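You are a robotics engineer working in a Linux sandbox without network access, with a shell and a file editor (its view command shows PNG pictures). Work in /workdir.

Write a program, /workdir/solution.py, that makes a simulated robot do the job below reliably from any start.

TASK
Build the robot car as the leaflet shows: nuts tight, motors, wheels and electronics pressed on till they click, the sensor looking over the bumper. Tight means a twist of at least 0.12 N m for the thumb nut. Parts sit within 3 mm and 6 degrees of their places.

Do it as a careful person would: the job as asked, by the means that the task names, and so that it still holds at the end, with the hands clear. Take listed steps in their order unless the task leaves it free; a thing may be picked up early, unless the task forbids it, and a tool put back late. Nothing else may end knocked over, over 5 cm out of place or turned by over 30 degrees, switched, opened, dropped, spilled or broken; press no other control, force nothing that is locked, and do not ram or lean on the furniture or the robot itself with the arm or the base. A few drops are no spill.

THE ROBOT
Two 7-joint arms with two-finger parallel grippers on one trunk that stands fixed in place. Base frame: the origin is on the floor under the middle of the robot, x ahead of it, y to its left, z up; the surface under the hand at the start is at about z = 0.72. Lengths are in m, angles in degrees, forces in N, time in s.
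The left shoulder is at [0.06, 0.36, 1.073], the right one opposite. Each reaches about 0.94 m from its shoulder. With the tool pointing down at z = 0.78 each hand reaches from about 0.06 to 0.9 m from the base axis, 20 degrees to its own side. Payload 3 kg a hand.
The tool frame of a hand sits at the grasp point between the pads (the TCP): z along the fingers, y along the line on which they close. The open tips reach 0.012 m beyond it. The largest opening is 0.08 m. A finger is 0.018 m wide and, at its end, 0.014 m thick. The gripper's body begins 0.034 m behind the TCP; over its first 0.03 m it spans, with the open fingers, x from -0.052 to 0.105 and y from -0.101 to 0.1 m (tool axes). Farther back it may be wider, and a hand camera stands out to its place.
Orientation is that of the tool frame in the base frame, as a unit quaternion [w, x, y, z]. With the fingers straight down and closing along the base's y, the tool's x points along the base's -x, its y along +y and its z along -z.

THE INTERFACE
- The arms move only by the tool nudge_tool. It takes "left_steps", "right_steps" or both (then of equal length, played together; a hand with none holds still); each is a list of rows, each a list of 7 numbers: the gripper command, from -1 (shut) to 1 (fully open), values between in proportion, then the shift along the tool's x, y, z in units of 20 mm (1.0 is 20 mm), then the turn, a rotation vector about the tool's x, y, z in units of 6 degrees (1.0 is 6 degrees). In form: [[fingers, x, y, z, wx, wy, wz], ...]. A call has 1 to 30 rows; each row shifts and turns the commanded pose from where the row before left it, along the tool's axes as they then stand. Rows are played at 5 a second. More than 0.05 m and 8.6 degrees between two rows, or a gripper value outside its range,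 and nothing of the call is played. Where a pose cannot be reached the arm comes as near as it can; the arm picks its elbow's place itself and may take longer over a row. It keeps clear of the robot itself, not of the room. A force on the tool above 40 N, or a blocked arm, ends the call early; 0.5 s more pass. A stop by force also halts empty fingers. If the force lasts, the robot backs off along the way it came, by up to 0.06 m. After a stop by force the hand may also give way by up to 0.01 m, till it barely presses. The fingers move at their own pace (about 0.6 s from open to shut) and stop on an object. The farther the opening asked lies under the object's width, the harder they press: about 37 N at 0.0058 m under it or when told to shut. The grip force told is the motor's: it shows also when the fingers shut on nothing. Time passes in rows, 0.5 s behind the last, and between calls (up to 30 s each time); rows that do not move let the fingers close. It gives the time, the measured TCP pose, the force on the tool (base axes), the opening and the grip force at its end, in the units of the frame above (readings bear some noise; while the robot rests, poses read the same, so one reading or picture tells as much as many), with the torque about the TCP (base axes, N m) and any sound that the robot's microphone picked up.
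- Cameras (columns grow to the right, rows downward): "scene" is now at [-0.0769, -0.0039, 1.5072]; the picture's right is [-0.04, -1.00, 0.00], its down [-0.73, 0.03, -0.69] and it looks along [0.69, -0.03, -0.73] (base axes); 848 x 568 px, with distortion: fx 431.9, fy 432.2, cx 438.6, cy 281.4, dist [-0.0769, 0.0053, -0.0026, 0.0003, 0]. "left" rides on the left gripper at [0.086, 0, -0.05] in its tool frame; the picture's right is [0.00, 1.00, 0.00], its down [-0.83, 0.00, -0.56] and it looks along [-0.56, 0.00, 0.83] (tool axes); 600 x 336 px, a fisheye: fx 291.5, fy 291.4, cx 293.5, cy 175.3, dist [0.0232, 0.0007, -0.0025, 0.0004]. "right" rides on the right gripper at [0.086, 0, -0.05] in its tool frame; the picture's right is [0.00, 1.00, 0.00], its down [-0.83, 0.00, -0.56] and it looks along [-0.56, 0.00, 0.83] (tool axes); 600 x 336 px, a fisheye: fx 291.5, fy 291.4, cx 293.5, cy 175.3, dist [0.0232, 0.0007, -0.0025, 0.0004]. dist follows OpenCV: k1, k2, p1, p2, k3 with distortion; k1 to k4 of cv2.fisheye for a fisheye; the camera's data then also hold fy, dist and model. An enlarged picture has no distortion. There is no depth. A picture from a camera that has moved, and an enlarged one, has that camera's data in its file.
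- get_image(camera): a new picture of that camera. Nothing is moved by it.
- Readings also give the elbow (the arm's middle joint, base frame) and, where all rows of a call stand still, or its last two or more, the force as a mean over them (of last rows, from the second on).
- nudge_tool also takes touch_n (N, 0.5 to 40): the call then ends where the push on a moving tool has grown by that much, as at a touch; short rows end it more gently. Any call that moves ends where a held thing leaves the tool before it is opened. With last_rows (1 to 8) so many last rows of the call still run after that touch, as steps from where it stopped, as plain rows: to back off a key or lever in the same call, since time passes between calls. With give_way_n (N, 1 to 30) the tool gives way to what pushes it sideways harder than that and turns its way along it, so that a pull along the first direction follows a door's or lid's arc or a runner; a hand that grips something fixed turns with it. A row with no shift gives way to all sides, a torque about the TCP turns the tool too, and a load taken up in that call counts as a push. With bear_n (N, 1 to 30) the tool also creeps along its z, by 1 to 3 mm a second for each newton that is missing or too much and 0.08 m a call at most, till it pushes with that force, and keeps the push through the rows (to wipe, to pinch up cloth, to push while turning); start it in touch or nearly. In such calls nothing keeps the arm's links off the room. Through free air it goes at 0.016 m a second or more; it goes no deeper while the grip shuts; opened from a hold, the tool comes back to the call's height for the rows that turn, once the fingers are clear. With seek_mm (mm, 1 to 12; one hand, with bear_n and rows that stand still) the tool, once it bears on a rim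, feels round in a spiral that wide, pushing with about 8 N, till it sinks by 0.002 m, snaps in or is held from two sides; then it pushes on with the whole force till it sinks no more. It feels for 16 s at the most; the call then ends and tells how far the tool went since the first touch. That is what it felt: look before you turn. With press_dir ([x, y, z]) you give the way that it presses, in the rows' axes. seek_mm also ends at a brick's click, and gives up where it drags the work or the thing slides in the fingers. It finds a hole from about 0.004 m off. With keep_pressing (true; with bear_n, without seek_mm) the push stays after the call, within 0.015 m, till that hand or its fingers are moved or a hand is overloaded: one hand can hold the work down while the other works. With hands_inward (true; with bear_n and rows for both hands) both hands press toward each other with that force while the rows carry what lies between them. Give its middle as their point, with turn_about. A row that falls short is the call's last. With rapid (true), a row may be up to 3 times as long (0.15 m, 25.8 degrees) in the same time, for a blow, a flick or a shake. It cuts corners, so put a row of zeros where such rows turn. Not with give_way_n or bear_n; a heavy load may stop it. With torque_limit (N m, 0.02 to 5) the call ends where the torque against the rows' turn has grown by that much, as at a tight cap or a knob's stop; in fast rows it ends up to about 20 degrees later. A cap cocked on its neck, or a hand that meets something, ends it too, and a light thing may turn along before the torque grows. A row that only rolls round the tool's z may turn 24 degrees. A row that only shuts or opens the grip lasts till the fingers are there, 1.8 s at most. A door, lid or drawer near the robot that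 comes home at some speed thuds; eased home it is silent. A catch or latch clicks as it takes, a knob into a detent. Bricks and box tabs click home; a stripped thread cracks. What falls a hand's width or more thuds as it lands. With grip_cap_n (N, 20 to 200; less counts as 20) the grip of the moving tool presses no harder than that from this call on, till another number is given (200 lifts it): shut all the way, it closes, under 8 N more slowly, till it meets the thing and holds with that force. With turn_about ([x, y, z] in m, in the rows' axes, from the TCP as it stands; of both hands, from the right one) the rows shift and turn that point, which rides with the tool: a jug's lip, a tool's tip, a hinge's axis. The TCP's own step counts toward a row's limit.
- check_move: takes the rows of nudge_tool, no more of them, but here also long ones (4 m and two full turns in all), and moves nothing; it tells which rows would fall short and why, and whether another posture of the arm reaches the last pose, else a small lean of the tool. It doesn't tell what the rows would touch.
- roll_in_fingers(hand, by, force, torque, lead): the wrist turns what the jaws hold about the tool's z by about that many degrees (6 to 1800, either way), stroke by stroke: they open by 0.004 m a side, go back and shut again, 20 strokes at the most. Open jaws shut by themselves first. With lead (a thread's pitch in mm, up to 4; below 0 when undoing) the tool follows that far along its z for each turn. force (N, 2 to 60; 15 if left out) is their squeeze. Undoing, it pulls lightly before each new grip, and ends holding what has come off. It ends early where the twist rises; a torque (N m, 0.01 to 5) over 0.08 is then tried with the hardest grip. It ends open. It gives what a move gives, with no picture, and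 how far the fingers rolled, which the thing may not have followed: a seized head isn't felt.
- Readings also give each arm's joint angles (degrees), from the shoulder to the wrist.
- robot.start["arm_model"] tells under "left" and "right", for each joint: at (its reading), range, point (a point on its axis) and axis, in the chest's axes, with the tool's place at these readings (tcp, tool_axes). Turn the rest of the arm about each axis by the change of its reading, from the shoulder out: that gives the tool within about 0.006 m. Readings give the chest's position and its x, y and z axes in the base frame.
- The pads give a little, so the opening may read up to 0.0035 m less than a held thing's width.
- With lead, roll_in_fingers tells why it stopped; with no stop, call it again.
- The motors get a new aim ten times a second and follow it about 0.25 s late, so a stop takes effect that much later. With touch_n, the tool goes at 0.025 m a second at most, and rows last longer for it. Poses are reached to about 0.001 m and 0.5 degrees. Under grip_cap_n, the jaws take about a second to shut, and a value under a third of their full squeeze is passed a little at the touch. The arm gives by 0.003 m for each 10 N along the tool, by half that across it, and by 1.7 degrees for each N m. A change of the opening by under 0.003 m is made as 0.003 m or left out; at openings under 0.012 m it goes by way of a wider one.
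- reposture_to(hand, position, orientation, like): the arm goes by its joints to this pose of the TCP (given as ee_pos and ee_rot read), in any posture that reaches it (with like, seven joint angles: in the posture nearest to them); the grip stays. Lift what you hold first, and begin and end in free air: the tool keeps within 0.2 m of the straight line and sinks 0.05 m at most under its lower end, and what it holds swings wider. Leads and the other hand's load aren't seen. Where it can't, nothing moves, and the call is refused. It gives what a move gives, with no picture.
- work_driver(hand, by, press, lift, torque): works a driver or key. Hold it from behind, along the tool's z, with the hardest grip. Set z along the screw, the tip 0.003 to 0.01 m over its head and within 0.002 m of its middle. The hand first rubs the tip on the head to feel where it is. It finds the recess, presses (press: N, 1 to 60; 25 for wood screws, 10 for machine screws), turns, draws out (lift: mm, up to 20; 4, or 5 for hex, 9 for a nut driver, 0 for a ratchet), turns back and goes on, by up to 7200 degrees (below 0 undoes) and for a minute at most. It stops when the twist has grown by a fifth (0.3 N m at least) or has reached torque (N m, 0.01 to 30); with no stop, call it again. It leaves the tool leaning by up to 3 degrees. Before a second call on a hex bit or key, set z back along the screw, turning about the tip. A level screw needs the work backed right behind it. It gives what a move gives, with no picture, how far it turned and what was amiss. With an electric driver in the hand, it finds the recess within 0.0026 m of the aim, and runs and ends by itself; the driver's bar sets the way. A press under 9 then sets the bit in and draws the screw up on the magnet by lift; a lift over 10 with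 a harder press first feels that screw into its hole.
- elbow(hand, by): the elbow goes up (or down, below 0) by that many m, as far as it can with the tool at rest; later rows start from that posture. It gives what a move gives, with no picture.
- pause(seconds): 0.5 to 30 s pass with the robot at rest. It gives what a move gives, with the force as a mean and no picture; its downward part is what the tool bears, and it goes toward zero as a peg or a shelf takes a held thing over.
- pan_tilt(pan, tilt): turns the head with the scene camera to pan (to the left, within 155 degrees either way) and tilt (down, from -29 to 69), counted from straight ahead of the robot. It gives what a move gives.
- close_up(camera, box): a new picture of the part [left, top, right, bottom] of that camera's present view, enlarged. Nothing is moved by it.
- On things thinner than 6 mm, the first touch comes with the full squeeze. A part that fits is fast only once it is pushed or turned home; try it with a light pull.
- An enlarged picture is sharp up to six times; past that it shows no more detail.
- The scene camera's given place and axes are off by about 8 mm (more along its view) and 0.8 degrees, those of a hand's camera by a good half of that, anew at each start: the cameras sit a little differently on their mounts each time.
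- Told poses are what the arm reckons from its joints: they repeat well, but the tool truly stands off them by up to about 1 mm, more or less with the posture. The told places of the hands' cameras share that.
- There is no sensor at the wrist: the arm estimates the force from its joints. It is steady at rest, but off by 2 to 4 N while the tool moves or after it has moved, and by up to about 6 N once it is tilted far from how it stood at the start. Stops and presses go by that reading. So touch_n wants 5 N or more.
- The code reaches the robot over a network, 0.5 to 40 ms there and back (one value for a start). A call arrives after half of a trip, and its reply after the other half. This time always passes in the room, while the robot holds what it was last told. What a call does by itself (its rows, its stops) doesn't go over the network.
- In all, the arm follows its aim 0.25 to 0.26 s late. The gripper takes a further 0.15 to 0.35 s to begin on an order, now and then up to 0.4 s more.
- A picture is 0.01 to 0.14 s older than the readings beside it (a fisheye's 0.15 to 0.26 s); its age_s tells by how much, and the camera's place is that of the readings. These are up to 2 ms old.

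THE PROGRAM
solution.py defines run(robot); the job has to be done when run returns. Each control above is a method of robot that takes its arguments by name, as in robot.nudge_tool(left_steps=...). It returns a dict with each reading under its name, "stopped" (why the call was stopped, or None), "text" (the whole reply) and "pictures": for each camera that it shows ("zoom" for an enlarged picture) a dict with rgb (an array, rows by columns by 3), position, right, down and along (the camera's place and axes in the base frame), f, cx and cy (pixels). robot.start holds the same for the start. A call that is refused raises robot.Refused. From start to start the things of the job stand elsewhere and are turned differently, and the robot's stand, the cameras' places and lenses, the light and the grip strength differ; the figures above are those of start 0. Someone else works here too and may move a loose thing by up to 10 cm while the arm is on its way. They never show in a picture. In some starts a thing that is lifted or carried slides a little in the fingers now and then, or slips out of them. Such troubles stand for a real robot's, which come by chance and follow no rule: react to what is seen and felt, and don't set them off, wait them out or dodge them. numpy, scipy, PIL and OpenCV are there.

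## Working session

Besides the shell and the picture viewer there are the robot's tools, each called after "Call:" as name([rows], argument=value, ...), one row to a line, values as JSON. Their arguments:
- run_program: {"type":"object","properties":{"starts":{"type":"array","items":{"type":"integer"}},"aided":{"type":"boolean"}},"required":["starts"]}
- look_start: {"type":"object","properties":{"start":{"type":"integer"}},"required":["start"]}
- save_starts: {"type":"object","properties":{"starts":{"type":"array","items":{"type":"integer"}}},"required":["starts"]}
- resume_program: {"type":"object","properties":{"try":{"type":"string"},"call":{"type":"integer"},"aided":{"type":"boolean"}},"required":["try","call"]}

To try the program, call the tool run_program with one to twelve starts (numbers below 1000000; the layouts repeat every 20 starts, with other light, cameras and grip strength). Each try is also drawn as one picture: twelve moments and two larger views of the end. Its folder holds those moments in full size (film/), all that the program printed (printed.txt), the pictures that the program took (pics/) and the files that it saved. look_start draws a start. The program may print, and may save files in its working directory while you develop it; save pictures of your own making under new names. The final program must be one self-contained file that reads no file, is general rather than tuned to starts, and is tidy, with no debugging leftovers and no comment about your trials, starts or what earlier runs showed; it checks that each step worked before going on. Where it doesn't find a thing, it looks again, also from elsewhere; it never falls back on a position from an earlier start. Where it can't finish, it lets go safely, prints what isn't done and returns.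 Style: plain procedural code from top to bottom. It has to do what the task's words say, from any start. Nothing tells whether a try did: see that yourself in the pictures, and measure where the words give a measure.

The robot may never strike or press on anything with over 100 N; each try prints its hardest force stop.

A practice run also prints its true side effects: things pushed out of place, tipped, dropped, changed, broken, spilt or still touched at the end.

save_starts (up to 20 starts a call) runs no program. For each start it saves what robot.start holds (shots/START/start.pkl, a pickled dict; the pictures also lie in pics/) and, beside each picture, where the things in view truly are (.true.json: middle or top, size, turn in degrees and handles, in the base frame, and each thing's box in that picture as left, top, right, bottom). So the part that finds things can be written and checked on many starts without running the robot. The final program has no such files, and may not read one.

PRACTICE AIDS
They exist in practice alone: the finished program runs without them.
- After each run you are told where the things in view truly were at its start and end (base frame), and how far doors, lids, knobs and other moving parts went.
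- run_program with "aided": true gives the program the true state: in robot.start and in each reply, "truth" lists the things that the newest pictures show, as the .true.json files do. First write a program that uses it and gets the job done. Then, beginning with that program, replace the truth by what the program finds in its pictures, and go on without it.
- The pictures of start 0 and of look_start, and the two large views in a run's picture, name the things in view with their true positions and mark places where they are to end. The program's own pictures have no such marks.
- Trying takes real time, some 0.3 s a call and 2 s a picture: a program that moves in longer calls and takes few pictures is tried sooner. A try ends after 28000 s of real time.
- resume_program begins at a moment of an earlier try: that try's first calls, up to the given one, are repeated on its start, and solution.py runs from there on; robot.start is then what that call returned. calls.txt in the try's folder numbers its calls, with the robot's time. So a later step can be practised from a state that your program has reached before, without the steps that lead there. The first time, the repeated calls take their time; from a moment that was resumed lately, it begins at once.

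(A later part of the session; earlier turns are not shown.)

```bash
cd /workdir; cat src/a_shapes.py src/a_zparts.py src/b_vision.py
```

```text
"""Builds the robot car of the leaflet.

Every part is a small model of convex pieces. The head camera finds the parts by colour and outline, the hand cameras
measure them by fitting the models' edges, and a planner picks a grip that can be reached and touches nothing else.
Lengths are in mm and angles in degrees; a pose is a 4 x 4 matrix. In each part's own axes z is up and -x is the
car's front.
"""
import contextlib
import itertools

import cv2
import numpy as np
from numpy.linalg import inv, norm
from scipy.optimize import least_squares
from scipy.spatial import ConvexHull
from scipy.spatial.transform import Rotation

HANDS = ("left", "right")
SIDE = {"left": 1, "right": -1}
UP = np.array([0.0, 0.0, 1.0])
MAT = (-160, 160, -305, 305)  # the mat's edges in its own x and y
MAT_RIM = 5.0  # how far the board under the mat stands out
LEAFLET_FOOT = 180.0  # in the mat's x; the leaflet leans back from there
LEAFLET_SLOPE = 0.42
TABLE = 720.0
PLATE_OVER_MAT = 28.0
MAT_OVER_TABLE = 20.0
OVER_LOOSE_PARTS = 36.0  # the least height over the mat at which a part is carried
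CLEARANCE = 126.0  # the height over the mat at which the fingertips travel

# What is known of the robot and the table at present; filled by run().
now = {}


class Trouble(Exception):
    """A step did not go as it should, and is worth another try."""


class Defeat(Exception):
    """The job cannot be finished."""


# ---------------------------------------------------------------- poses

def frame(shift=(0, 0, 0), turn=(0, 0, 0)):
    pose = np.eye(4)
    pose[:3, :3] = Rotation.from_rotvec(turn, degrees=True).as_matrix()
    pose[:3, 3] = shift
    return pose


def about(axis, angle):
    return frame(turn=np.eye(3)["xyz".index(axis)] * angle)


def apply(pose, points):
    return np.asarray(points, float) @ pose[:3, :3].T + pose[:3, 3]


def turn_of(pose):
    return Rotation.from_matrix(pose[:3, :3]).as_rotvec(degrees=True)


def placed(pose, position):
    pose = pose.copy()
    pose[:3, 3] = position
    return pose


def stepped(pose, step):
    """The pose shifted by step[:3] and turned by step[3:] about its own origin, both in the outer axes."""
    return placed(frame(turn=step[3:]) @ pose, pose[:3, 3] + step[:3])


def step_between(start, end):
    return np.r_[end[:3, 3] - start[:3, 3], turn_of(end @ inv(start))]


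def levelled(pose, height):
    """The pose upright and at that height."""
    return frame(np.r_[pose[:2, 3], height], UP * np.degrees(np.arctan2(pose[1, 0], pose[0, 0])))


def lifted(pose, height):
    return frame(UP * height) @ pose


def lean_of(pose):
    return np.degrees(np.arccos(np.clip(pose[2, 2], -1, 1)))


DOWN = about("y", 180)


# ---------------------------------------------------------------- shapes

def outline(u0, u1, v0, v1, radius=0.0):
    if not radius:
        return np.array([[u0, v0], [u1, v0], [u1, v1], [u0, v1]], float)
    corners = ((u1 - radius, v1 - radius), (u0 + radius, v1 - radius), (u0 + radius, v0 + radius),
               (u1 - radius, v0 + radius))
    angles = [np.radians(np.linspace(0, 90, 6) + 90 * k) for k in range(4)]
    return np.vstack([corner + radius * np.c_[np.cos(a), np.sin(a)] for corner, a in zip(corners, angles)])


def circle(u, v, radius):
    angles = np.linspace(0, 2 * np.pi, 32 if radius > 4 else 16, endpoint=False)
    return np.c_[u + radius * np.cos(angles), v + radius * np.sin(angles)]


def level(flat, height, axis=2):
    return np.insert(np.asarray(flat, float), axis, height, axis=1)


def prism(flat, low, high, axis=2):
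    return np.r_[level(flat, low, axis), level(flat, high, axis)]


def box(x0, x1, y0, y1, z0, z1, radius=0.0):
    return prism(outline(x0, x1, y0, y1, radius), z0, z1)


def bevelled(x0, x1, y0, y1, z0, z1, radius):
    ways = np.array([way for way in itertools.product((-1, 0, 1), repeat=3) if any(way)])
    core = box(x0 + radius, x1 - radius, y0 + radius, y1 - radius, z0 + radius, z1 - radius)
    return np.vstack(core[:, None] + radius * ways / norm(ways, axis=1)[:, None])


def rod(u, v, profile, axis=2):
    return np.vstack([level(circle(u, v, radius), height, axis) for height, radius in profile])


def pocket(x0, x1, y0, y1, z0, z1):
    """Four walls with a lead-in at the top."""
    walls = []
    for axis, ends, span in ((1, (x0, x1), (y0, y1)), (0, (y0, y1), (x0, x1))):
        for end, inward in zip(ends, (1, -1)):
            section = [(end, z0), (end + 2 * inward, z0), (end + 2 * inward, z1 - 2.5), (end + 0.8 * inward, z1),
                       (end, z1)]
            walls.append(("soft", prism(section, *span, axis)))
    return walls


def mark(flat, height, axis=2, facing=1):
    return "mark", level(flat, height, axis), np.eye(3)[axis] * facing


def build(pieces):
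    """Edges and solids of a shape. A 'hard' piece shows its creases, a 'soft' one only its silhouette, a 'plain' one
    shows nothing and only hides, and a 'mark' is a flat outline."""
    edges, solids, corners, wires = [], [], [], []
    for style, points, *facing in pieces:
        if style == "mark":
            edges += [(*a, *b, *facing[0], *facing[0], 1) for a, b in zip(points, np.roll(points, -1, 0))]
            wires.append(points)
            continue
        hull = ConvexHull(points)
        planes = hull.equations
        solids.append(np.unique(planes.round(5), axis=0))
        corners.append(points[hull.vertices])
        for face, k in itertools.product(range(len(planes)), range(3)):
            other = hull.neighbors[face, k]
            bend = planes[face, :3] @ planes[other, :3]
            if other > face and bend < 0.99995:
                a, b = points[np.delete(hull.simplices[face], k)]
                wires.append(np.linspace(a, b, int(norm(b - a) / 4) + 2))
                if style != "plain":
                    edges.append((*a, *b, *planes[face, :3], *planes[other, :3], style == "hard" and bend < 0.6))
    edges = np.array(edges, float).reshape(-1, 13)
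    points = np.unique(np.vstack(wires).round(2), axis=0)
    middle = (points.min(0) + points.max(0)) / 2
    return dict(a=edges[:, :3], b=edges[:, 3:6], faces=(edges[:, 6:9], edges[:, 9:12]), crease=edges[:, 12] > 0,
                solids=solids, corners=corners, points=points, middle=middle,
                radius=norm(points - middle, axis=1).max())


def combined(members):
    """One shape out of several, each given with its pose."""
    def stacked(take):
        return np.vstack([take(shape, pose) for shape, pose in members])

    whole = {key: stacked(lambda shape, pose: apply(pose, shape[key])) for key in ("a", "b", "points")}
    return dict(whole, faces=[stacked(lambda shape, pose: shape["faces"][k] @ pose[:3, :3].T) for k in (0, 1)],
                crease=np.concatenate([shape["crease"] for shape, _ in members]), middle=np.zeros(3),
                solids=[planes @ inv(pose) for shape, pose in members for planes in shape["solids"]],
                radius=norm(whole["points"], axis=1).max())


STUDS = [(x, y) for x in (78, -66) for y in (19, -19)]
STUD_TOP = 37.4


def chassis_shape():
    pieces = [("hard", box(-96, 96, -50, 50, -3.5, 0, 8.3)), mark(circle(-60, 0, 2.7), 0), mark(circle(36, 0, 2.7), 0)]
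    pieces += pocket(-53, -10.7, -36.7, 36.7, 0, 5.5)
    for x, y in STUDS:
        pieces += [("soft", rod(x, y, [(27.5, 2.5), (35.65, 2.5), (STUD_TOP, 1.4)])),
                   ("plain", rod(x, y, [(0, 2.3), (27.5, 2.3)])), mark(circle(x, y, 1.4), STUD_TOP + 0.01)]
    for y in (38, -38):
        pieces += pocket(14.5, 81, y - 11.85, y + 11.85, 0, 5.6) + [mark(outline(24, 60, y - 7.5, y + 7.5), 0)]
    pieces += [("soft", rod(-88, y, [(0, 2.45), (6.8, 2.45), (8.8, 1.45)])) for y in (32, -32)]
    return build(pieces)


def motor_shape(side):
    def can(x0, x1, radius, half):
        angles = np.linspace(-1, 1, 7) * np.arcsin(half / radius)
        arc = radius * np.c_[np.sin(angles), np.cos(angles)]
        return "soft", prism(np.r_[arc, -arc] + (0, 11.1), x0, x1, 0)

    shaft = [(side * y, radius) for y, radius in ((13.3, 2.75), (20.8, 2.75), (22.6, 1.75))]
    return build([("soft", prism(outline(-30.5, 5.9, 0, 22.2, 2.6), -9.45, 9.45, 1)),
                  can(5.9, 17.6, 11.1, 8.76), can(17.6, 30.75, 10, 7.74),
                  ("soft", rod(-19.5, 11.1, [(side * 9.45, 4.2), (side * 13.3, 4.2)], 1)),
                  ("soft", rod(-19.5, 11.1, shaft, 1)), mark(outline(-14, -1, -9.45, 9.45), 22.3)]
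                 + [mark(outline(-14, -1, 3, 22.2), 9.55 * s, 1, s) for s in (1, -1)])


def wheel_shape():
    """The hub's bore is on the side of -y."""
    half = [(12.25, 29.7), (11.75, 30.75), (7.95, 32.6)]
    return build([("soft", rod(0, 0, half + [(0, 33.1)] + [(-y, r) for y, r in half], 1))]
                 + [mark(circle(0, 0, radius), 12.8, 1) for radius in (24.8, 22.9)]
                 + [mark(circle(0, 0, radius), -12.8, 1, -1) for radius in (24.8, 21.6, 5.9, 2.8)])


def battery_shape():
    rings = [level(outline(-18.7 + k, 18.7 - k, k, 19.3 - k, 9.6 - k), y, 1)
             for y, k in ((-33.9, 1.2), (-32.7, 0), (32.7, 0), (33.9, 1.2))]
    return build([("soft", np.vstack(rings)), mark(outline(-8.5, 8.5, -22, 22), 19.35)])


def deck_shape():
    pieces = [("hard", box(-84, 84, -28, 28, 0, 3.4, 6))] + pocket(-48.8, -22.2, -8.42, 8.42, 3.4, 10)
    for s in (1, -1):
        pieces += [("soft", box(-55, 55, s * 25.7, s * 28, 3.4, 9.4))]
        pieces += [mark(circle(x, s * 19, 2.83), 3.4) for x in (-72, 72)]
        for x in (0, 52):
            pieces += [("hard", rod(x, s * 19, [(3.4, 2.95), (12.25, 2.95)])),
                       ("soft", rod(x, s * 19, [(12.25, 1.47), (15.7, 1.47), (17.2, 0.7)]))]
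    return build(pieces)


def servo_shape():
    return build([("soft", bevelled(-11.58, 11.58, -6, 6, 0, 22.3, 0.88)),
                  ("soft", bevelled(-15.8, 15.8, -6, 6, 15.46, 18.1, 0.5)),
                  ("hard", rod(-5.5, 0, [(22.3, 5.9), (26, 5.9)])), ("soft", rod(1.15, 0, [(22.3, 2.7), (26, 2.7)])),
                  ("soft", rod(-5.5, 0, [(26, 2.35), (30.1, 2.35), (31.2, 1.48)]))])


def board_shape():
    return build([("hard", box(-30, 30, -24, 24, 0, 1.6, 3)), ("soft", box(-19.3, 19.3, 19.3, 23.75, 1.6, 10)),
                  ("soft", box(-14.25, 14.25, -23.75, -19.3, 1.6, 10)), ("soft", box(22.8, 30.15, -4.4, 4.4, 1.6, 4.8)),
                  mark(outline(-3, 9, -6, 6), 2.9), mark(circle(14, -11, 2.4), 7.6)]
                 + [mark(circle(x, y, 1.75), 1.6) for x in (26, -26) for y in (19, -19)])


def shield_shape():
    return build([("hard", box(-26, 26, -24, 24, 8.2, 9.86, 2.5)), ("soft", box(-17.7, 17.7, 20.2, 22.7, 9.86, 16.2)),
                  ("soft", box(-12.6, 12.6, -22.7, -20.2, 9.86, 16.2)), ("hard", box(-24.9, -16.9, -21, 21, 9.86, 18.9)),
                  ("soft", box(-5, 13, -10, 10, 9.86, 18.7)), ("plain", box(-17, 17, 21.1, 21.8, 0, 8.2)),
                  ("plain", box(-12, 12, -21.8, -21.1, 0, 8.2))]
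                 + [mark(circle(-20.9, y, 1.9), 19) for y in np.arange(-17.5, 18, 7)])


def sensor_shape():
    pieces = [("hard", box(-10, 10.2, -13, 13, 1, 6.3, 3)), ("plain", box(-9, 9, -12, 12, 0, 1)),
              ("hard", box(-0.25, 1.1, -22.2, 22.2, 8.3, 28.9)),
              ("hard", prism(outline(-23.4, 23.4, 7.8, 29.6, 1), 1.1, 4.9, 0))]
    for y in (13, -13):
        pieces += [("soft", rod(y, 18.6, [(-12.2, 8), (-0.25, 8)], 0)), mark(circle(y, 18.6, 6.4), -12.21, 0, -1)]
    return build(pieces)


def spacer_shape():
    return build([("soft", rod(0, 0, [(0, 5.95), (0.3, 6.1), (25.7, 6.1), (26, 5.95)]))]
                 + [mark(circle(0, 0, radius), 13 + s * z, 2, s) for radius, z in ((5.95, 13), (3.65, 13), (2.65, 12.2))
                    for s in (1, -1)])


def nut_shape():
    return build([("hard", rod(0, 0, [(1.7, 8.75), (10.6, 8.75)])), ("hard", rod(0, 0, [(0, 6.3), (1.7, 6.3)])),
                  mark(circle(0, 0, 2.65), 10.6), mark(circle(0, 0, 2.65), 0, 2, -1)])


def finger_shape():
    """The finger on the side of +y, with its pad at y = 0."""
    return build([("plain", box(-9, 9, 0, 14.2, -6.1, 12)), ("plain", box(-10.5, 10.5, 11, 26, -34, -22)),
                  ("plain", np.r_[level(outline(-9, 9, 8.5, 14.2), -6.1), level(outline(-10.5, 10.5, 18, 26), -22)])])


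SHAPES = {
    "chassis": chassis_shape(), "red motor": motor_shape(1), "blue motor": motor_shape(-1), "wheel": wheel_shape(),
    "bumper": build([("hard", box(-6.5, 6.5, -45.9, 45.9, 0, 13.8, 5.2))]
                    + [mark(circle(0, y, 2.94), 13.8) for y in (32, -32)]),
    "battery": battery_shape(), "spacer": spacer_shape(), "deck": deck_shape(),
    "nut": nut_shape(), "servo": servo_shape(), "board": board_shape(), "shield": shield_shape(),
    "sensor": sensor_shape(), "finger": finger_shape(),
    "palm": build([("plain", box(-25, 25, -101, 101, -110, -34)), ("plain", box(-52, -25, -18, 18, -85, -42)),
                   ("plain", box(25, 106, -15, 15, -95, -45)), ("plain", box(-50, 50, -50, 50, -230, -110))]),
    "cradle": build([("plain", box(-26, 26, -20, 20, -33, -18))]),
    "block": build([("plain", box(-22, 22, -17, 17, -7.4, 0))]), "peg": build([("plain", rod(0, 0, [(0, 2), (9, 2)]))]),
}


# ---------------------------------------------------------------- the kit

def across(width, tip, x=0.0):
    """Grips that close along the part's y, as (x of the pads, height of the fingertips, facing, width)."""
    return [(x, tip, facing, width) for facing in (0, 180)]


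def along(width, tip, x=0.0):
    return [(x, tip, facing, width) for facing in (90, -90)]


def all_round(width, tip):
    return [(0.0, tip, facing, width) for facing in range(0, 360, 15)]


# colour, share: the colour that covers at least that share of the part in a picture; band: a second colour.
# period: the turn about the upright after which it looks the same. stands: the height of its origin over the mat.
# lead: how far it goes from where it first meets the car to its seat. rests: how far short of the seat it stays under
# a light push. clicks: it is pressed from there till it clicks. holder: what it waits in or on.
MOTOR = dict(colour="yellow", share=0.25, period=360, stands=0, lead=5.6, rests=1.5, clicks=True,
             grips=along(61.2, 7) + across(18.9, 7) + across(18.9, 14, -5))
PARTS = {
    "chassis": dict(period=360),
    "deck": dict(colour="white", share=0.5, period=360, stands=0, grips=across(56, 1.2), lead=11.4, rests=0),
    "wheel": dict(colour="black", also="yellow", share=0.5, period=180, stands=33, grips=along(66, -7), lead=10, rests=1.5, clicks=True,
                  holder="cradle"),
    "battery": dict(colour="blue", share=0.3, period=180, stands=0, grips=along(37.4, 7) + across(67.8, 7), lead=5.5,
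                    rests=0),
    "board": dict(colour="green", also="black", share=0.2, period=360, stands=7.4, grips=across(48, -0.5) + across(47.5, 2), lead=5,
                  rests=1.5, clicks=True, holder="block"),
    "shield": dict(colour="purple", also="black", share=0.08, period=360, stands=0, grips=across(45.4, 10.8), lead=5.5, rests=1.3,
                   clicks=True),
    "bumper": dict(colour="black", share=0.6, period=180, stands=0, grips=along(13, 2.5), lead=8.8, rests=0),
    "red motor": dict(MOTOR, band="red"),
    "blue motor": dict(MOTOR, band="blue"),
    "servo": dict(colour="blue", share=0.4, period=360, stands=0, grips=across(12, 9) + along(31.6, 12.8), lead=6.6,
                  rests=1.5, clicks=True),
    "sensor": dict(colour="white", also="blue", share=0.1, period=360, stands=0, grips=across(46.8, 12, 2), lead=5, rests=1.2,
                   clicks=True),
    "spacer": dict(colour="black", share=0.6, period=1, stands=0, grips=all_round(12.2, 12), lead=STUD_TOP, rests=0,
                   holder="peg"),
    "nut": dict(colour="brass", share=0.25, period=1, stands=0, grips=all_round(17.7, 3), lead=8.6, rests=6),
}
COUNT = {"wheel": 2, "spacer": 4, "nut": 4}

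PITCH = 0.8
TIGHT = 0.22  # N m; well over the twist asked for, since the arm only estimates it
SWING = 36  # the fingers keep off the deck's rails and posts within this turn either way from a nut's seat

# The leaflet's steps: the part, what it goes on, and its seat there.
STEPS = [
    ("red motor", "chassis", frame((47.75, 38, 0))), ("blue motor", "chassis", frame((47.75, -38, 0))),
    ("wheel", "red motor", frame((-19.5, 25.6, 11.1))), ("wheel", "blue motor", frame((-19.5, -25.6, 11.1), UP * 180)),
    ("bumper", "chassis", frame((-88, 0, 0))), ("battery", "chassis", frame((-31.85, 0, 0))),
    *[("spacer", "chassis", frame((x, y, 0))) for x, y in STUDS], ("deck", "chassis", frame((6, 0, 26))),
    *[("nut", "chassis", frame((x, y, 29.4), UP * np.copysign(5.5, y))) for x, y in STUDS],
    ("servo", "deck", frame((-35.5, 0, 3.4))), ("board", "deck", frame((26, 0, 12.25))),
    ("shield", "board", frame((0, 0, 4.55))), ("sensor", "servo", frame((-5.5, 0, 26))),
]


# ---------------------------------------------------------------- fitting shapes to pictures

def camera_pose(picture):
    axes = np.c_[picture["right"], picture["down"], picture["along"]]
    return frame(np.array(picture["position"]) * 1000, Rotation.from_matrix(axes).as_rotvec(degrees=True))


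def view_of(picture, told, mount):
    """A picture made ready for fitting. 'told' is the camera's pose as the robot gives it, 'eye' the corrected one."""
    image = cv2.GaussianBlur(np.sqrt(picture["rgb"].astype(np.float32) / 255 + 0.01) * 255, (0, 0), 0.7)
    return dict(told=told, eye=told @ mount, f=picture["f"], rgb=picture["rgb"], image=image,
                centre=np.array([picture["cx"], picture["cy"]]), blockers=[])


def project(view, points):
    seen = apply(inv(view["eye"]), points)
    return view["centre"] + view["f"] * seen[..., :2] / np.maximum(seen[..., 2:], 1)


def ray_point(view, pixel, height):
    """Where the ray of that pixel meets the level plane at that height."""
    ray = view["eye"][:3, :3] @ np.r_[(pixel - view["centre"]) / view["f"], 1]
    return view["eye"][:3, 3] + ray * (height - view["eye"][2, 3]) / ray[2]


def in_picture(view, pixels):
    return ((pixels > 4) & (pixels < np.array(view["image"].shape[1::-1]) - 5)).all(1)


def pixel_size(view, shape, pose):
    return max(apply(inv(view["eye"]) @ pose, shape["middle"])[2], 30) / view["f"]


def hidden(shape, eye, points, grow):
    rays = points - eye
    length = norm(rays, axis=1)
    result = np.zeros(len(points), bool)
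    off_axis = norm(np.cross(rays, shape["middle"] - eye), axis=1) / length
    near = np.nonzero(off_axis < shape["radius"] + 2)[0]
    for planes in shape["solids"] if len(near) else ():
        slope = rays[near] @ planes[:, :3].T + 1e-9
        hit = -(planes[:, :3] @ eye + planes[:, 3] - grow) / slope
        enter, leave = np.where(slope < 0, hit, -np.inf).max(1), np.where(slope > 0, hit, np.inf).min(1)
        result[near] |= (enter < leave) & (enter * length[near] < length[near] - 0.25) & (leave > 0)
    return result


def visible_edges(view, shape, pose, gap=4.0):
    """Points on the edges that the view should show: where they are, their pixels and the edges' normals there."""
    eye = apply(inv(pose), view["eye"][:3, 3])
    first, second = (((eye - shape["a"]) * face).sum(1) > 0 for face in shape["faces"])
    shown = (first != second) | (first & second & shape["crease"])
    a, b = shape["a"][shown], shape["b"][shown]
    span = project(view, apply(pose, b)) - project(view, apply(pose, a))
    lengths = np.clip(norm(span, axis=1), 1e-6, 2000)
    ends = np.r_[0, np.cumsum(lengths)]
    stops = np.arange(gap / 2, ends[-1], gap)
    edge = np.searchsorted(ends, stops) - 1
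    local = a[edge] + (b - a)[edge] * ((stops - ends[edge]) / lengths[edge])[:, None]
    points = apply(pose, local)
    pixels = project(view, points)
    keep = in_picture(view, pixels)
    raised = local + (shape["faces"][0] * (shape["faces"][0] == shape["faces"][1]).all(1)[:, None])[shown][edge]
    keep[keep] = ~hidden(shape, eye, raised[keep], -0.05)
    for other, where, grow in view["blockers"]:
        back = inv(where)
        keep[keep] = ~hidden(other, apply(back, view["eye"][:3, 3]), apply(back, points[keep]), grow)
    normals = span[edge[keep]][:, ::-1] * (-1, 1)
    return points[keep], pixels[keep], normals / (norm(normals, axis=1)[:, None] + 1e-9)


def nearest_edges(image, pixels, normals, reach):
    """For each point, how far along its normal the picture's best edge lies, and how strong that is."""
    steps = np.arange(-reach - 1.5, reach + 1.51, 0.5)
    profile = 0
    for aside in (-1.5, 0, 1.5):
        at = (pixels + aside * normals[:, ::-1] * (1, -1))[:, None] + steps[None, :, None] * normals[:, None]
        profile += cv2.remap(image, at.astype(np.float32), None, cv2.INTER_LINEAR, borderMode=cv2.BORDER_REPLICATE) / 3
    slope, steps = norm(profile[:, 4:] - profile[:, :-4], axis=2), steps[3:-3]
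    before, here, after = slope[:, :-2], slope[:, 1:-1], slope[:, 2:]
    merit = ((here >= before) & (here > after)) * here / (here + 15) * np.exp(-0.5 * (steps / reach) ** 2)
    best = np.arange(len(pixels)), merit.argmax(1)
    fine = 0.25 * (before - after)[best] / np.minimum((before - 2 * here + after)[best], -1e-6)
    found = merit[best] > 0
    return np.where(found, steps[best[1]] + fine, 0), np.where(found, here[best], 0)


def edge_equations(view, shape, pose, reach):
    """Weighted least-squares rows that tie a small step of the pose to the edges found within reach pixels."""
    points, pixels, normals = visible_edges(view, shape, pose)
    if len(points) < 8:
        return np.zeros((0, 6)), np.zeros(0)
    offsets, strength = nearest_edges(view["image"], pixels, normals, reach)
    seen = apply(inv(view["eye"]), points)
    pull = np.c_[normals, -(normals * seen[:, :2]).sum(1) / seen[:, 2]] * (view["f"] / seen[:, 2:])
    pull = pull @ view["eye"][:3, :3].T
    noise = np.hypot(0.5, 0.15 / pixel_size(view, shape, pose)) * np.sqrt(max(len(points) / 60, 1))
    weight = np.clip(strength / 15, 0, 1) / np.sqrt(1 + (3 * offsets / reach) ** 2) / noise
    return np.c_[pull, np.radians(np.cross(points - pose[:3, 3], pull))] * weight[:, None], offsets * weight


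def fit(views, shape, guess, spread, reach=2.5, start=None):
    """The pose that lays the shape's edges on those of the pictures. It keeps near the guess by spread (three shifts
    and three turns) and looks for edges up to reach mm away."""
    pose = guess if start is None else start
    stiffness = np.diag(1 / np.array(spread, float))
    for distance in np.geomspace(reach, min(reach, 0.5), 7):
        parts = [edge_equations(view, shape, pose, max(distance / pixel_size(view, shape, pose), 2)) for view in views]
        rows = np.vstack([p[0] for p in parts] + [stiffness])
        wanted = np.concatenate([p[1] for p in parts] + [stiffness @ step_between(pose, guess)])
        pose = stepped(pose, np.linalg.lstsq(rows, wanted, rcond=None)[0])
    return pose


def edge_maps(image):
    """How clearly each pixel is an edge, from 0 to 1, for twelve directions of the edge's normal."""
    across, down = (cv2.Sobel(image, cv2.CV_32F, *order, scale=0.25) for order in ((1, 0), (0, 1)))
    xx, xy, yy = (cv2.GaussianBlur((a * b).sum(2), (0, 0), 0.8) for a, b in ((across, across), (across, down),
                                                                             (down, down)))
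    noise = float(np.sqrt(np.median(xx + yy)))
    maps = []
    for angle in np.arange(12) * np.pi / 12:
        c, s = float(np.cos(angle)), float(np.sin(angle))
        along = np.maximum(c * c * xx + 2 * c * s * xy + s * s * yy, 0)
        clear = np.maximum(np.sqrt(along) - 2 * np.sqrt(np.maximum(xx + yy - along, 0)) - 0.5 * noise, 0)
        maps.append(clear / (clear + 2 * noise + 2))
    return np.array(maps)


def direction_bins(normals):
    return np.round(np.arctan2(normals[:, 1], normals[:, 0]) * 12 / np.pi).astype(int) % 12


def shrunk(view, scale):
    """The view at a lower resolution, with its edge maps."""
    scale = min(1.0, 2 ** (np.round(2 * np.log2(scale)) / 2))
    sizes = view.setdefault("sizes", {})
    if scale not in sizes:
        image = cv2.resize(view["image"], None, fx=scale, fy=scale, interpolation=cv2.INTER_AREA)
        sizes[scale] = dict(image=image, maps=edge_maps(image))
    return dict(view, f=view["f"] * scale, centre=(view["centre"] + 0.5) * scale - 0.5, **sizes[scale])


def edge_matches(view, shape, pose):
    """How clearly the picture shows each bit of the shape's edges at that pose, from 0 to 1."""
    small = shrunk(view, pixel_size(view, shape, pose) / 0.3)
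    _, pixels, normals = visible_edges(small, shape, pose, 2.0)
    column, row = np.round(pixels).astype(int).T
    return small["maps"][direction_bins(normals), row, column]


def agreement(view, shape, pose):
    matches = edge_matches(view, shape, pose)
    return matches.sum() / max(len(matches), 30)


def search(view, shape, guesses, reach, keep=1):
    """Slides each guessed pose over the picture by up to reach mm; the best few, moved level to where they match."""
    small = shrunk(view, pixel_size(view, shape, guesses[0]) / max(shape["radius"] / 50, 0.5))
    limit = int(reach / pixel_size(small, shape, guesses[0])) + 1
    maps = np.pad(small["maps"], ((0, 0), (limit, limit), (limit, limit)))
    windows = np.lib.stride_tricks.sliding_window_view(maps, (2 * limit + 1,) * 2, (1, 2))
    found = []
    for pose in guesses:
        _, pixels, normals = visible_edges(small, shape, pose)
        column, row = np.round(pixels).astype(int).T
        votes = cv2.GaussianBlur(windows[direction_bins(normals), row, column].sum(0), (0, 0), 0.7)
        shift = np.array(np.unravel_index(votes.argmax(), votes.shape))[::-1] - limit
        middle = apply(pose, shape["middle"])
        moved = ray_point(small, project(small, middle) + shift, middle[2]) - middle
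        found.append((votes.max() / (len(pixels) + 10), frame(moved) @ pose))
    return [pose for _, pose in sorted(found, key=lambda f: -f[0])[:keep]]


def locate(view, shape, guesses, spread, reach, keep=1):
    """The best match near the guesses, as (agreement, pose)."""
    poses = [fit([view], shape, pose, spread) for pose in search(view, shape, guesses, reach, keep)]
    return max(((agreement(view, shape, pose), pose) for pose in poses), key=lambda f: f[0])


def best_fit(views, shape, guess, spread, starts):
    """Of the fits from those starts, the one that agrees best with all views, as (agreement, pose)."""
    found = []
    for pose in starts:
        for reach in (2.5, 1):
            pose = fit(views, shape, placed(guess, np.r_[pose[:2, 3], guess[2, 3]]), spread, reach, pose)
        found.append((np.mean([agreement(view, shape, pose) for view in views]), pose))
    return max(found, key=lambda f: f[0])


def fit_mount(sightings, car, car_spread, mount_spread):
    """The chassis' pose and the camera's error on its mount that explain where each view shows the chassis."""
    sure = [np.linalg.qr(edge_equations(view, SHAPES["chassis"], seen, 2)[0], "r") for view, seen in sightings]

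    def misfit(x):
        pose, mount = stepped(car, x[:6]), frame(x[6:9], x[9:])
        return np.concatenate([weight @ step_between(seen, view["eye"] @ inv(view["told"] @ mount) @ pose)
                               for weight, (view, seen) in zip(sure, sightings)] + [x / np.r_[car_spread, mount_spread]])

    x = least_squares(misfit, least_squares(misfit, np.zeros(12)).x, loss="soft_l1", f_scale=3).x
    return stepped(car, x[:6]), frame(x[6:9], x[9:])
```

```bash
cd /workdir; cat src/c_robot.py; sed -n 1,200p src/d_find.py
```

```text
# ---------------------------------------------------------------- moving and taking pictures

def remember(reply):
    """Keeps a reply's readings."""
    for hand in HANDS:
        if hand + "_ee_pos" in reply:
            w, x, y, z = reply[hand + "_ee_rot"]
            turn = Rotation.from_quat([x, y, z, w]).as_rotvec(degrees=True)
            now["tool"][hand] = frame(np.array(reply[hand + "_ee_pos"]) * 1000, turn)
            now["width"][hand] = reply[hand + "_width"] * 1000
            now["joints"][hand] = np.array(reply[hand + "_joint angles"])
    now["heard"] += str(reply.get("heard", ""))
    return reply


def call(control, **arguments):
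    return remember(getattr(now["robot"], control)(**arguments))


def stretch(hand, pose):
    """The distance from the shoulder to the wrist for this pose of the tool."""
    arm = apply(pose, (0, 0, -207)) - now["shoulder"][hand]
    along = arm @ pose[:3, 2]
    return np.hypot(np.sqrt(arm @ arm - along ** 2) - 88, along)


def twist(hand, pose):
    """How far the last joint stands from the middle of its range, and the tool's heading counted without wrapping."""
    arm = apply(pose, (0, 0, -207)) - now["shoulder"][hand]
    middle = np.degrees(np.arctan2(arm[1], arm[0])) - 45 * SIDE[hand]
    heading = np.degrees(np.arctan2(-pose[0, 1] - pose[1, 0], pose[1, 1] - pose[0, 0]))
    off = (heading - middle + 180) % 360 - 180
    return off, middle + off


def wrist_bend(hand, pose):
    """How far the tool bends down from the line of the forearm. Below 0 the wrist soon meets a stop."""
    arm, length = apply(pose, (0, 0, -207)) - now["shoulder"][hand], stretch(hand, pose)
    forearm = np.arctan2(-arm[2], norm(arm[:2])) + np.arccos((length ** 2 + 393 ** 2 - 326 ** 2) / (2 * 393 * length))
    return np.degrees(np.arctan2(-pose[2, 2], pose[:2, 2] @ arm[:2] / norm(arm[:2])) - forearm) - 12


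def reachable(hand, pose):
    return 230 < stretch(hand, pose) < 712 and abs(twist(hand, pose)[0]) < 155


def row(opening, step=np.zeros(6)):
    return [float(v) for v in (opening / 40 - 1, *(step[:3] / 20), *(step[3:] / 6))]


def roll(opening, angle):
    return row(opening, np.r_[np.zeros(5), angle])


def held_by(hand):
    return next((thing for thing in now["things"] if thing["on"] == hand), None)


def line(hand, start, goal, pace):
    """Poses along a straight line, with the wrist turning the way that keeps it off its stop."""
    ends = []
    for pose in (start, goal):
        heading = twist(hand, pose)[1]
        ends.append(np.r_[pose[:3, 3], turn_of(pose @ inv(about("z", heading) @ DOWN)), heading])
    span = ends[1] - ends[0]
    count = int(max(norm(span[:3]) / pace, (norm(span[3:6]) + abs(span[6])) / 8)) + 1
    return [frame(at[:3], at[3:6]) @ about("z", at[6]) @ DOWN for at in np.linspace(*ends, count + 1)[1:]]


def backed(tool, distance):
    """The tool drawn up along its pads."""
    way = UP - tool[:3, 1] * tool[2, 1]
    return frame(way / norm(way) * distance) @ tool


def within_reach(hand, pose):
    """The pose, shifted level if it is too near or too far for the arm."""
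    while not 250 < stretch(hand, pose) < 700:
        inward = (now["shoulder"][hand] - pose[:3, 3]) * (0.02, 0.02, 0)
        pose = frame(inward * np.sign(stretch(hand, pose) - 500)) @ pose
    return pose


def play(hand, rows, **options):
    for first in range(0, len(rows), 30):
        reply = call("nudge_tool", **{hand + "_steps": rows[first:first + 30]}, **options)
        thing = held_by(hand)
        if thing is not None and now["width"][hand] < thing["width"] - 4:
            thing.update(on=None, pose=pose_of(thing))
            raise Trouble(f"the {thing['kind']} slipped out of the fingers")
        if reply["stopped"]:
            break
    return reply


def move(hand, *goals, pace=45, rest=2, **options):
    """Goes through the poses in turn and rests for so many rows."""
    poses = [now["tool"][hand]]
    for goal in goals:
        poses += line(hand, poses[-1], goal, pace)
    steps = [step_between(np.eye(4), inv(a) @ b) for a, b in zip(poses, poses[1:])] + [np.zeros(6)] * rest
    return play(hand, [row(now["opening"][hand], step) for step in steps], **options)


def settle(hand, goal):
    """Goes to the pose as exactly as the arm can."""
    for _ in range(4):
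        miss = np.abs(step_between(now["tool"][hand], goal))
        if miss[:3].max() < 0.55 and miss[3:].max() < 0.35:
            break
        move(hand, goal)
    return norm(step_between(now["tool"][hand], goal)[:3]) < 2


def press(hand, way, force, **options):
    direction = [float(v) for v in now["tool"][hand][:3, :3].T @ way]
    return play(hand, [row(now["opening"][hand])] * 8, bear_n=force, press_dir=direction, **options)


def withdraw(hand):
    move(hand, backed(now["tool"][hand], 42), pace=10)


def set_opening(hand, opening):
    now["opening"][hand] = min(opening, 80)
    play(hand, [row(now["opening"][hand])] * 3)


def go(hand, *goals, pace=45):
    """A move through free air."""
    reply = move(hand, *goals, pace=pace)
    if reply["stopped"] or norm(now["tool"][hand][:3, 3] - goals[-1][:3, 3]) > 12:
        raise Trouble(f"the {hand} hand did not get through: {reply['stopped'] or 'out of reach'}")


def mat_height():
    return now["mat"][2, 3]


def aloft(tool):
    """The tool's pose, raised till the whole hand is over everything on the mat."""
    return lifted(tool, max(mat_height() + CLEARANCE - apply(tool, hand_points(80))[:, 2].min(), 0))


def cross(hand, goal):
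    """Up over everything on the mat, across, and down to the pose."""
    start = now["tool"][hand]
    far = norm(goal[:2, 3] - start[:2, 3]) > 15 or norm(step_between(start, goal)[3:]) > 10
    go(hand, *([aloft(start), aloft(goal), goal] if far else [goal]))


def park(hand):
    """To the hand's own side, out of the head camera's view. The elbow wanders with time and is brought back."""
    spot = placed(DOWN, now["shoulder"][hand] + (340, 130 * SIDE[hand], -40))
    if norm(now["tool"][hand][:3, 3] - spot[:3, 3]) > 20:
        cross(hand, spot)
    posture = now["parked"].setdefault(hand, now["joints"][hand])
    if np.abs(now["joints"][hand] - posture).max() > 12:
        with contextlib.suppress(now["robot"].Refused):
            call("reposture_to", hand=hand, position=(spot[:3, 3] / 1000).tolist(), orientation=[0, 0, 1, 0],
                 like=posture.tolist())


def park_both():
    for hand in HANDS:
        park(hand)


def travel(hand, goal):
    for other in HANDS:
        if other != hand:
            park(other)
    cross(hand, goal)


def fingers(tool, width):
    return [(SHAPES["finger"], tool @ about("z", angle) @ frame((0, width / 2, 0))) for angle in (0, 180)]


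def hand_shapes(tool, width):
    return fingers(tool, width) + [(SHAPES["palm"], tool)]


def hand_points(width):
    return np.vstack([apply(pose, shape["points"]) for shape, pose in hand_shapes(np.eye(4), width)])


def snap(camera, points, margin=8):
    """An enlarged picture of those points."""
    wide = now["wide"][camera]
    eye = camera_pose(wide) if camera == "scene" else now["tool"][camera] @ now["lens"][camera]
    seen = apply(inv(eye @ now["mount"][camera]), points)
    aside = norm(seen[:, :2], axis=1) + 1e-9
    angle = np.minimum(np.arctan2(aside, seen[:, 2]), 1.2)
    radius = angle if wide.get("model") == "fisheye" else np.tan(angle) * (1 + wide["dist"][0] * angle ** 2)
    pixels = (wide["cx"], wide["cy"]) + wide["f"] * seen[:, :2] * (radius / aside)[:, None]
    size, spare = np.array(wide["rgb"].shape[1::-1]), margin * wide["f"] / norm(seen, axis=1).min()
    low, high = np.clip(pixels.min(0) - spare, 0, size), np.clip(pixels.max(0) + spare, 0, size)
    half = np.maximum((high - low) / 2, 45)
    centre = np.clip((low + high) / 2, half, size - half)
    reply = call("close_up", camera=camera, box=[int(v) for v in (*(centre - half), *(centre + half))])
    picture = reply["pictures"]["zoom"]
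    return view_of(picture, placed(camera_pose(picture), eye[:3, 3]), now["mount"][camera])


def blockers(apart=None):
    return [(SHAPES[thing["kind"]], pose_of(thing), 0.4) for thing in now["things"] if thing is not apart]


def look(hand, points, apart=None, margin=8):
    """A hand's picture of those points, with its fingers and all but one thing noted as what may hide them."""
    own = [(*finger, 0.8) for finger in fingers(now["tool"][hand], now["width"][hand])]
    view = snap(hand, points, margin)
    view["blockers"] = blockers(apart) + own
    return view


def pose_of(thing):
    """A thing's 'pose' counts from the hand or the thing that it is 'on', or else from the base."""
    on = thing["on"]
    return thing["pose"] if on is None else (now["tool"][on] if on in HANDS else pose_of(on)) @ thing["pose"]


# ---------------------------------------------------------------- finding the car and the parts

SHOWN = 0.35  # the least agreement at which a head picture counts as showing a part

# Ranges of hue, saturation and value once the picture is balanced so that the mat has MAT_COLOUR.
MAT_COLOUR = np.array([85, 125, 170], np.float32)
COLOURS = {
    "orange": ((4, 28), (0.55, 1), (110, 999)), "yellow": ((52, 105), (0.22, 1), (80, 999)),
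    "brass": ((33, 52), (0.5, 1), (80, 999)), "black": ((0, 360), (0, 1), (0, 84)),
    "blue": ((212, 238), (0.62, 1), (50, 999)), "white": ((0, 360), (0, 0.3), (110, 999)),
    "green": ((125, 185), (0.22, 1), (20, 130)), "purple": ((250, 325), (0.15, 1), (15, 110)),
    "red": ((0, 12), (0.55, 1), (100, 999)), "mat": ((195, 222), (0.3, 0.62), (60, 999)),
    "plate": ((6, 28), (0.4, 1), (60, 999)), "wood": ((28, 50), (0.2, 0.5), (90, 999)),
}


def colour_mask(view, colour):
    """The pixels of that colour, once the camera's flattening of highlights and its colour cast are taken out."""
    if "hsv" not in view:
        rgb = cv2.GaussianBlur(view["rgb"].astype(np.float32), (0, 0), 1)
        rgb /= (1 - (rgb / 263) ** 6) ** (1 / 6)
        bluish = (rgb[..., 2] > 1.15 * rgb[..., 0] + 5) & (rgb[..., 1] > 60)
        mat = np.median(rgb[bluish], axis=0) if bluish.mean() > 0.01 else MAT_COLOUR
        view["hsv"] = cv2.cvtColor(rgb * MAT_COLOUR / mat, cv2.COLOR_RGB2HSV)
    return cv2.inRange(view["hsv"], *np.array(COLOURS[colour], float).T.copy()) > 0


def silhouette(view, shape, pose):
    mask = np.zeros(view["image"].shape[:2], np.uint8)
    pixels = project(view, apply(pose, np.vstack(shape["corners"]))).round().astype(np.int32)
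    for piece in np.split(pixels, np.cumsum([len(corners) for corners in shape["corners"][:-1]], dtype=int)):
        cv2.fillConvexPoly(mask, cv2.convexHull(piece), 1)
    return mask > 0


def colour_spots(mask, size, count):
    """The pixels round which the mask is densest for a thing of that radius in pixels, best first."""
    scale = min(1.0, 5 / size)
    small = cv2.resize(mask.astype(np.float32), None, fx=scale, fy=scale, interpolation=cv2.INTER_AREA)
    dense = cv2.GaussianBlur(small, (0, 0), 0.45 * size * scale) - cv2.GaussianBlur(small, (0, 0), 1.1 * size * scale)
    rows, columns = np.nonzero((dense > 0.015) & (dense == cv2.dilate(dense, np.ones((5, 5)))))
    order = np.argsort(-dense[rows, columns])[:count]
    return (np.c_[columns, rows][order] + 0.5) / scale - 0.5


def headings(kind):
    """Turns about the upright, close enough together for the search."""
    return [about("z", angle) for angle in np.arange(0, PARTS[kind]["period"], 6)]


def sight_chassis(view, guess, reach):
    """The chassis near the guess in a picture whose camera may be well off its told place, as (agreement, pose)."""
    shape, spread = SHAPES["chassis"], (20, 20, 20, 1, 1, 3)
    for depth, turns in ((6, (-3, 0, 3)), (2, (0,))):
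        flat = levelled(guess, guess[2, 3])
        guesses = [stepped(flat, (0, 0, k * depth, 0, 0, turn)) for k in range(-4, 5) for turn in turns]
        guess = fit([view], shape, locate(view, shape, guesses, spread, reach, 3)[1], spread)
    return agreement(view, shape, guess), guess


def find_chassis():
    """The chassis as the head camera sees it; the head looks about if it has to."""
    pan, tilt = now["head"]
    for aside in (0, 35, -35):
        if aside:
            call("pan_tilt", pan=pan + aside, tilt=tilt)
        wide = now["wide"]["scene"] = call("get_image", camera="scene")["pictures"]["scene"]
        whole = view_of(wide, camera_pose(wide), np.eye(4))
        for spot in colour_spots(colour_mask(whole, "orange"), 30, 3):
            middle = frame(ray_point(whole, spot, mat_height() + PLATE_OVER_MAT))
            view = snap("scene", apply(middle, box(-110, 110, -110, 110, 0, 1)), 25)
            rough = search(view, SHAPES["chassis"], [middle @ turn for turn in headings("chassis")], 50)[0]
            match, pose = max((sight_chassis(view, rough @ about("z", a), 35) for a in (0, 180)), key=lambda f: f[0])
            if match > 0.4:
                return view, pose
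    raise Trouble("the chassis was not found")


def calibrate_hand(hand, car):
    """Looks at the chassis from several sides to learn how the camera sits. Gives the chassis' pose."""
    side, ahead, sightings = SIDE[hand], frame(car[:3, 3]), []
    for x, y, z, yaw in ((-70, 20, 170, 0), (-70, 120, 150, 0), (20, 70, 150, -80), (-10, 40, 160, -140),
                         (-70, -30, 160, 40), (-70, -90, 150, 0), (-120, 10, 115, 0)):
        travel(hand, within_reach(hand, ahead @ frame((x, y * side, z), (0, 0, yaw * side)) @ DOWN))
        view = look(hand, apply(car, SHAPES["chassis"]["points"]), margin=15 if sightings else 45)
        match, seen = sight_chassis(view, car, 30 if sightings else 50)
        if match > 0.4:
            car = car if sightings else levelled(seen, seen[2, 3])
            sightings.append((view, seen))
    if len(sightings) < 5:
        raise Trouble(f"the {hand} camera did not see the chassis well enough")
    car, now["mount"][hand] = fit_mount(sightings, car, (20, 20, 20, 0.1, 0.1, 5), (8, 8, 8, 0.6, 0.6, 0.6))
    return car


def feel_plate(hand, car):
    """The height of the chassis' plate by a light touch. Upright views leave it open how high a camera sits."""
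    over = placed(DOWN, apply(car, (8, 0, 12)))
    now["opening"][hand] = 20
    travel(hand, lifted(over, 25))
    touched = move(hand, lifted(over, -20), pace=2, touch_n=6)["stopped"]
    if touched:
        press(hand, -UP, 4)
    height = now["tool"][hand][2, 3] - 12
    withdraw(hand)
    if not touched or abs(height - car[2, 3]) > 16:
        raise Trouble(f"the {hand} hand did not feel the chassis")
    return height


def find_mat(car):
    """The mat under the chassis, with its x ahead."""
    height = car[2, 3] - PLATE_OVER_MAT
    view = snap("scene", box(-260, 260, -420, 420, 0, 1) + np.r_[car[:2, 3], height], 0)
    mask = cv2.morphologyEx(colour_mask(view, "mat").astype(np.uint8), cv2.MORPH_OPEN, np.ones((7, 7)))
    for contour in cv2.findContours(mask, cv2.RETR_EXTERNAL, cv2.CHAIN_APPROX_SIMPLE)[0]:
        rim = [ray_point(view, pixel, height)[:2] for pixel in cv2.convexHull(contour)[:, 0]]
        middle, size, angle = cv2.minAreaRect(np.float32(rim))
        if np.allclose(sorted(size), (MAT[1] - MAT[0], MAT[3] - MAT[2]), atol=25):
            return frame((*middle, height), UP * ((angle + 45) % 90 - 45))
    raise Trouble("the mat was not found")


def calibrate():
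    """Brings the three cameras and both arms to agree on where the chassis is."""
    park_both()
    view, seen = find_chassis()
    near, far = sorted(HANDS, key=lambda hand: stretch(hand, placed(DOWN, seen[:3, 3])))
    cars = {far: calibrate_hand(far, seen)}
    cars[near] = calibrate_hand(near, cars[far])
    height = feel_plate(near, cars[near])
    for hand, lens in now["lens"].items():
        now["mount"][hand] = inv(lens) @ frame(UP * (cars[hand][2, 3] - height)) @ lens @ now["mount"][hand]
    apart = step_between(cars[near], cars[far])
    if norm(apart[:2]) > 8:
        raise Trouble("the hands disagree on where the chassis is")
    car = levelled(stepped(cars[near], apart / 2), height)
    now["mount"]["scene"] = fit_mount([(view, seen)], car, [0.01] * 6, (10, 10, 20, 1, 1, 1))[1]
    park_both()
    now["mat"] = find_mat(car)
    now["things"] = [dict(kind="chassis", pose=car, on=None, fast=True)]


def follow_car():
    """Finds the chassis anew, with all that is on it, in case it has been pushed."""
    chassis = now["things"][0]
    was = chassis["pose"]
    car = combined([(SHAPES[thing["kind"]], inv(was) @ pose_of(thing)) for thing in now["things"] if thing["fast"]])
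    view = snap("scene", apply(was, box(-210, 210, -190, 190, 0, 80)), 0)
    guesses = [was @ about("z", angle) for angle in range(-45, 46, 3)]
    match, pose = locate(view, car, guesses, (5, 5, 0.01, 0.01, 0.01, 3), 110, 3)
    if norm(step_between(was, pose)) > 5 and match > agreement(view, car, was) + 0.1:
        chassis["pose"] = levelled(pose, was[2, 3])


def floor_at(points, margin=0):
    """The height of the mat, or of the table beside it, under those points."""
    x, y, _ = apply(inv(now["mat"]), points).T
    beside = np.max([MAT[0] - x, x - MAT[1], MAT[2] - y, y - MAT[3]], axis=0) > MAT_RIM + margin
    return mat_height() - MAT_OVER_TABLE * beside


def overview():
    """Two pictures of the mat's halves from the head."""
    return [snap("scene", apply(now["mat"], box(-205, 165, -30 * side, 350 * side, 0, 48)), 0) for side in (1, -1)]


def faced(kind, pose):
    """Of the poses in which the part looks the same, the one that is turned most like the car. A wheel stands with
    its hub toward the car."""
    period = PARTS[kind]["period"]
    local = inv(now["mat"]) @ pose
    heading = turn_of(local)[2] + 180 * (kind == "wheel" and local[1, 3] < 0)
    return pose @ about("z", -period * np.round(heading / period))


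def unexplained(view, kind, margin):
    """The places within margin of the mat where the part's colour shows and belongs to no known thing."""
    shape, part = SHAPES[kind], PARTS[kind]
    height = part["stands"] + shape["middle"][2]
    free = np.zeros(view["rgb"].shape[:2], np.uint8)
    region = level(outline(MAT[0] - margin, MAT[1] - 5, MAT[2] - margin, MAT[3] + margin), height)
    cv2.fillConvexPoly(free, project(view, apply(now["mat"], region)).astype(np.int32), 1)
    view["blockers"] = blockers()
    for other, pose, _ in view["blockers"]:
        free[silhouette(view, other, pose)] = 0
    mask = colour_mask(view, part["colour"]) & (cv2.erode(free, np.ones((5, 5))) > 0)
    spots = colour_spots(mask, shape["radius"] / pixel_size(view, shape, now["mat"]), 6)
    return [ray_point(view, spot, floor_at(ray_point(view, spot, mat_height() + height)) + height) for spot in spots]


def shows(view, kind, pose):
    """How well a head picture shows a part of that kind in that pose; 0 where the colours are wrong."""
    shape, part = SHAPES[kind], PARTS[kind]
    inside = silhouette(view, shape, pose)
    wanted = [(part["colour"], part["share"])] + [(part.get("band"), 0.04)] * ("band" in part)
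    coloured = all(colour_mask(view, colour)[inside].sum() > share * inside.sum() for colour, share in wanted)
    framed = in_picture(view, project(view, apply(pose, shape["points"]))).mean()
```

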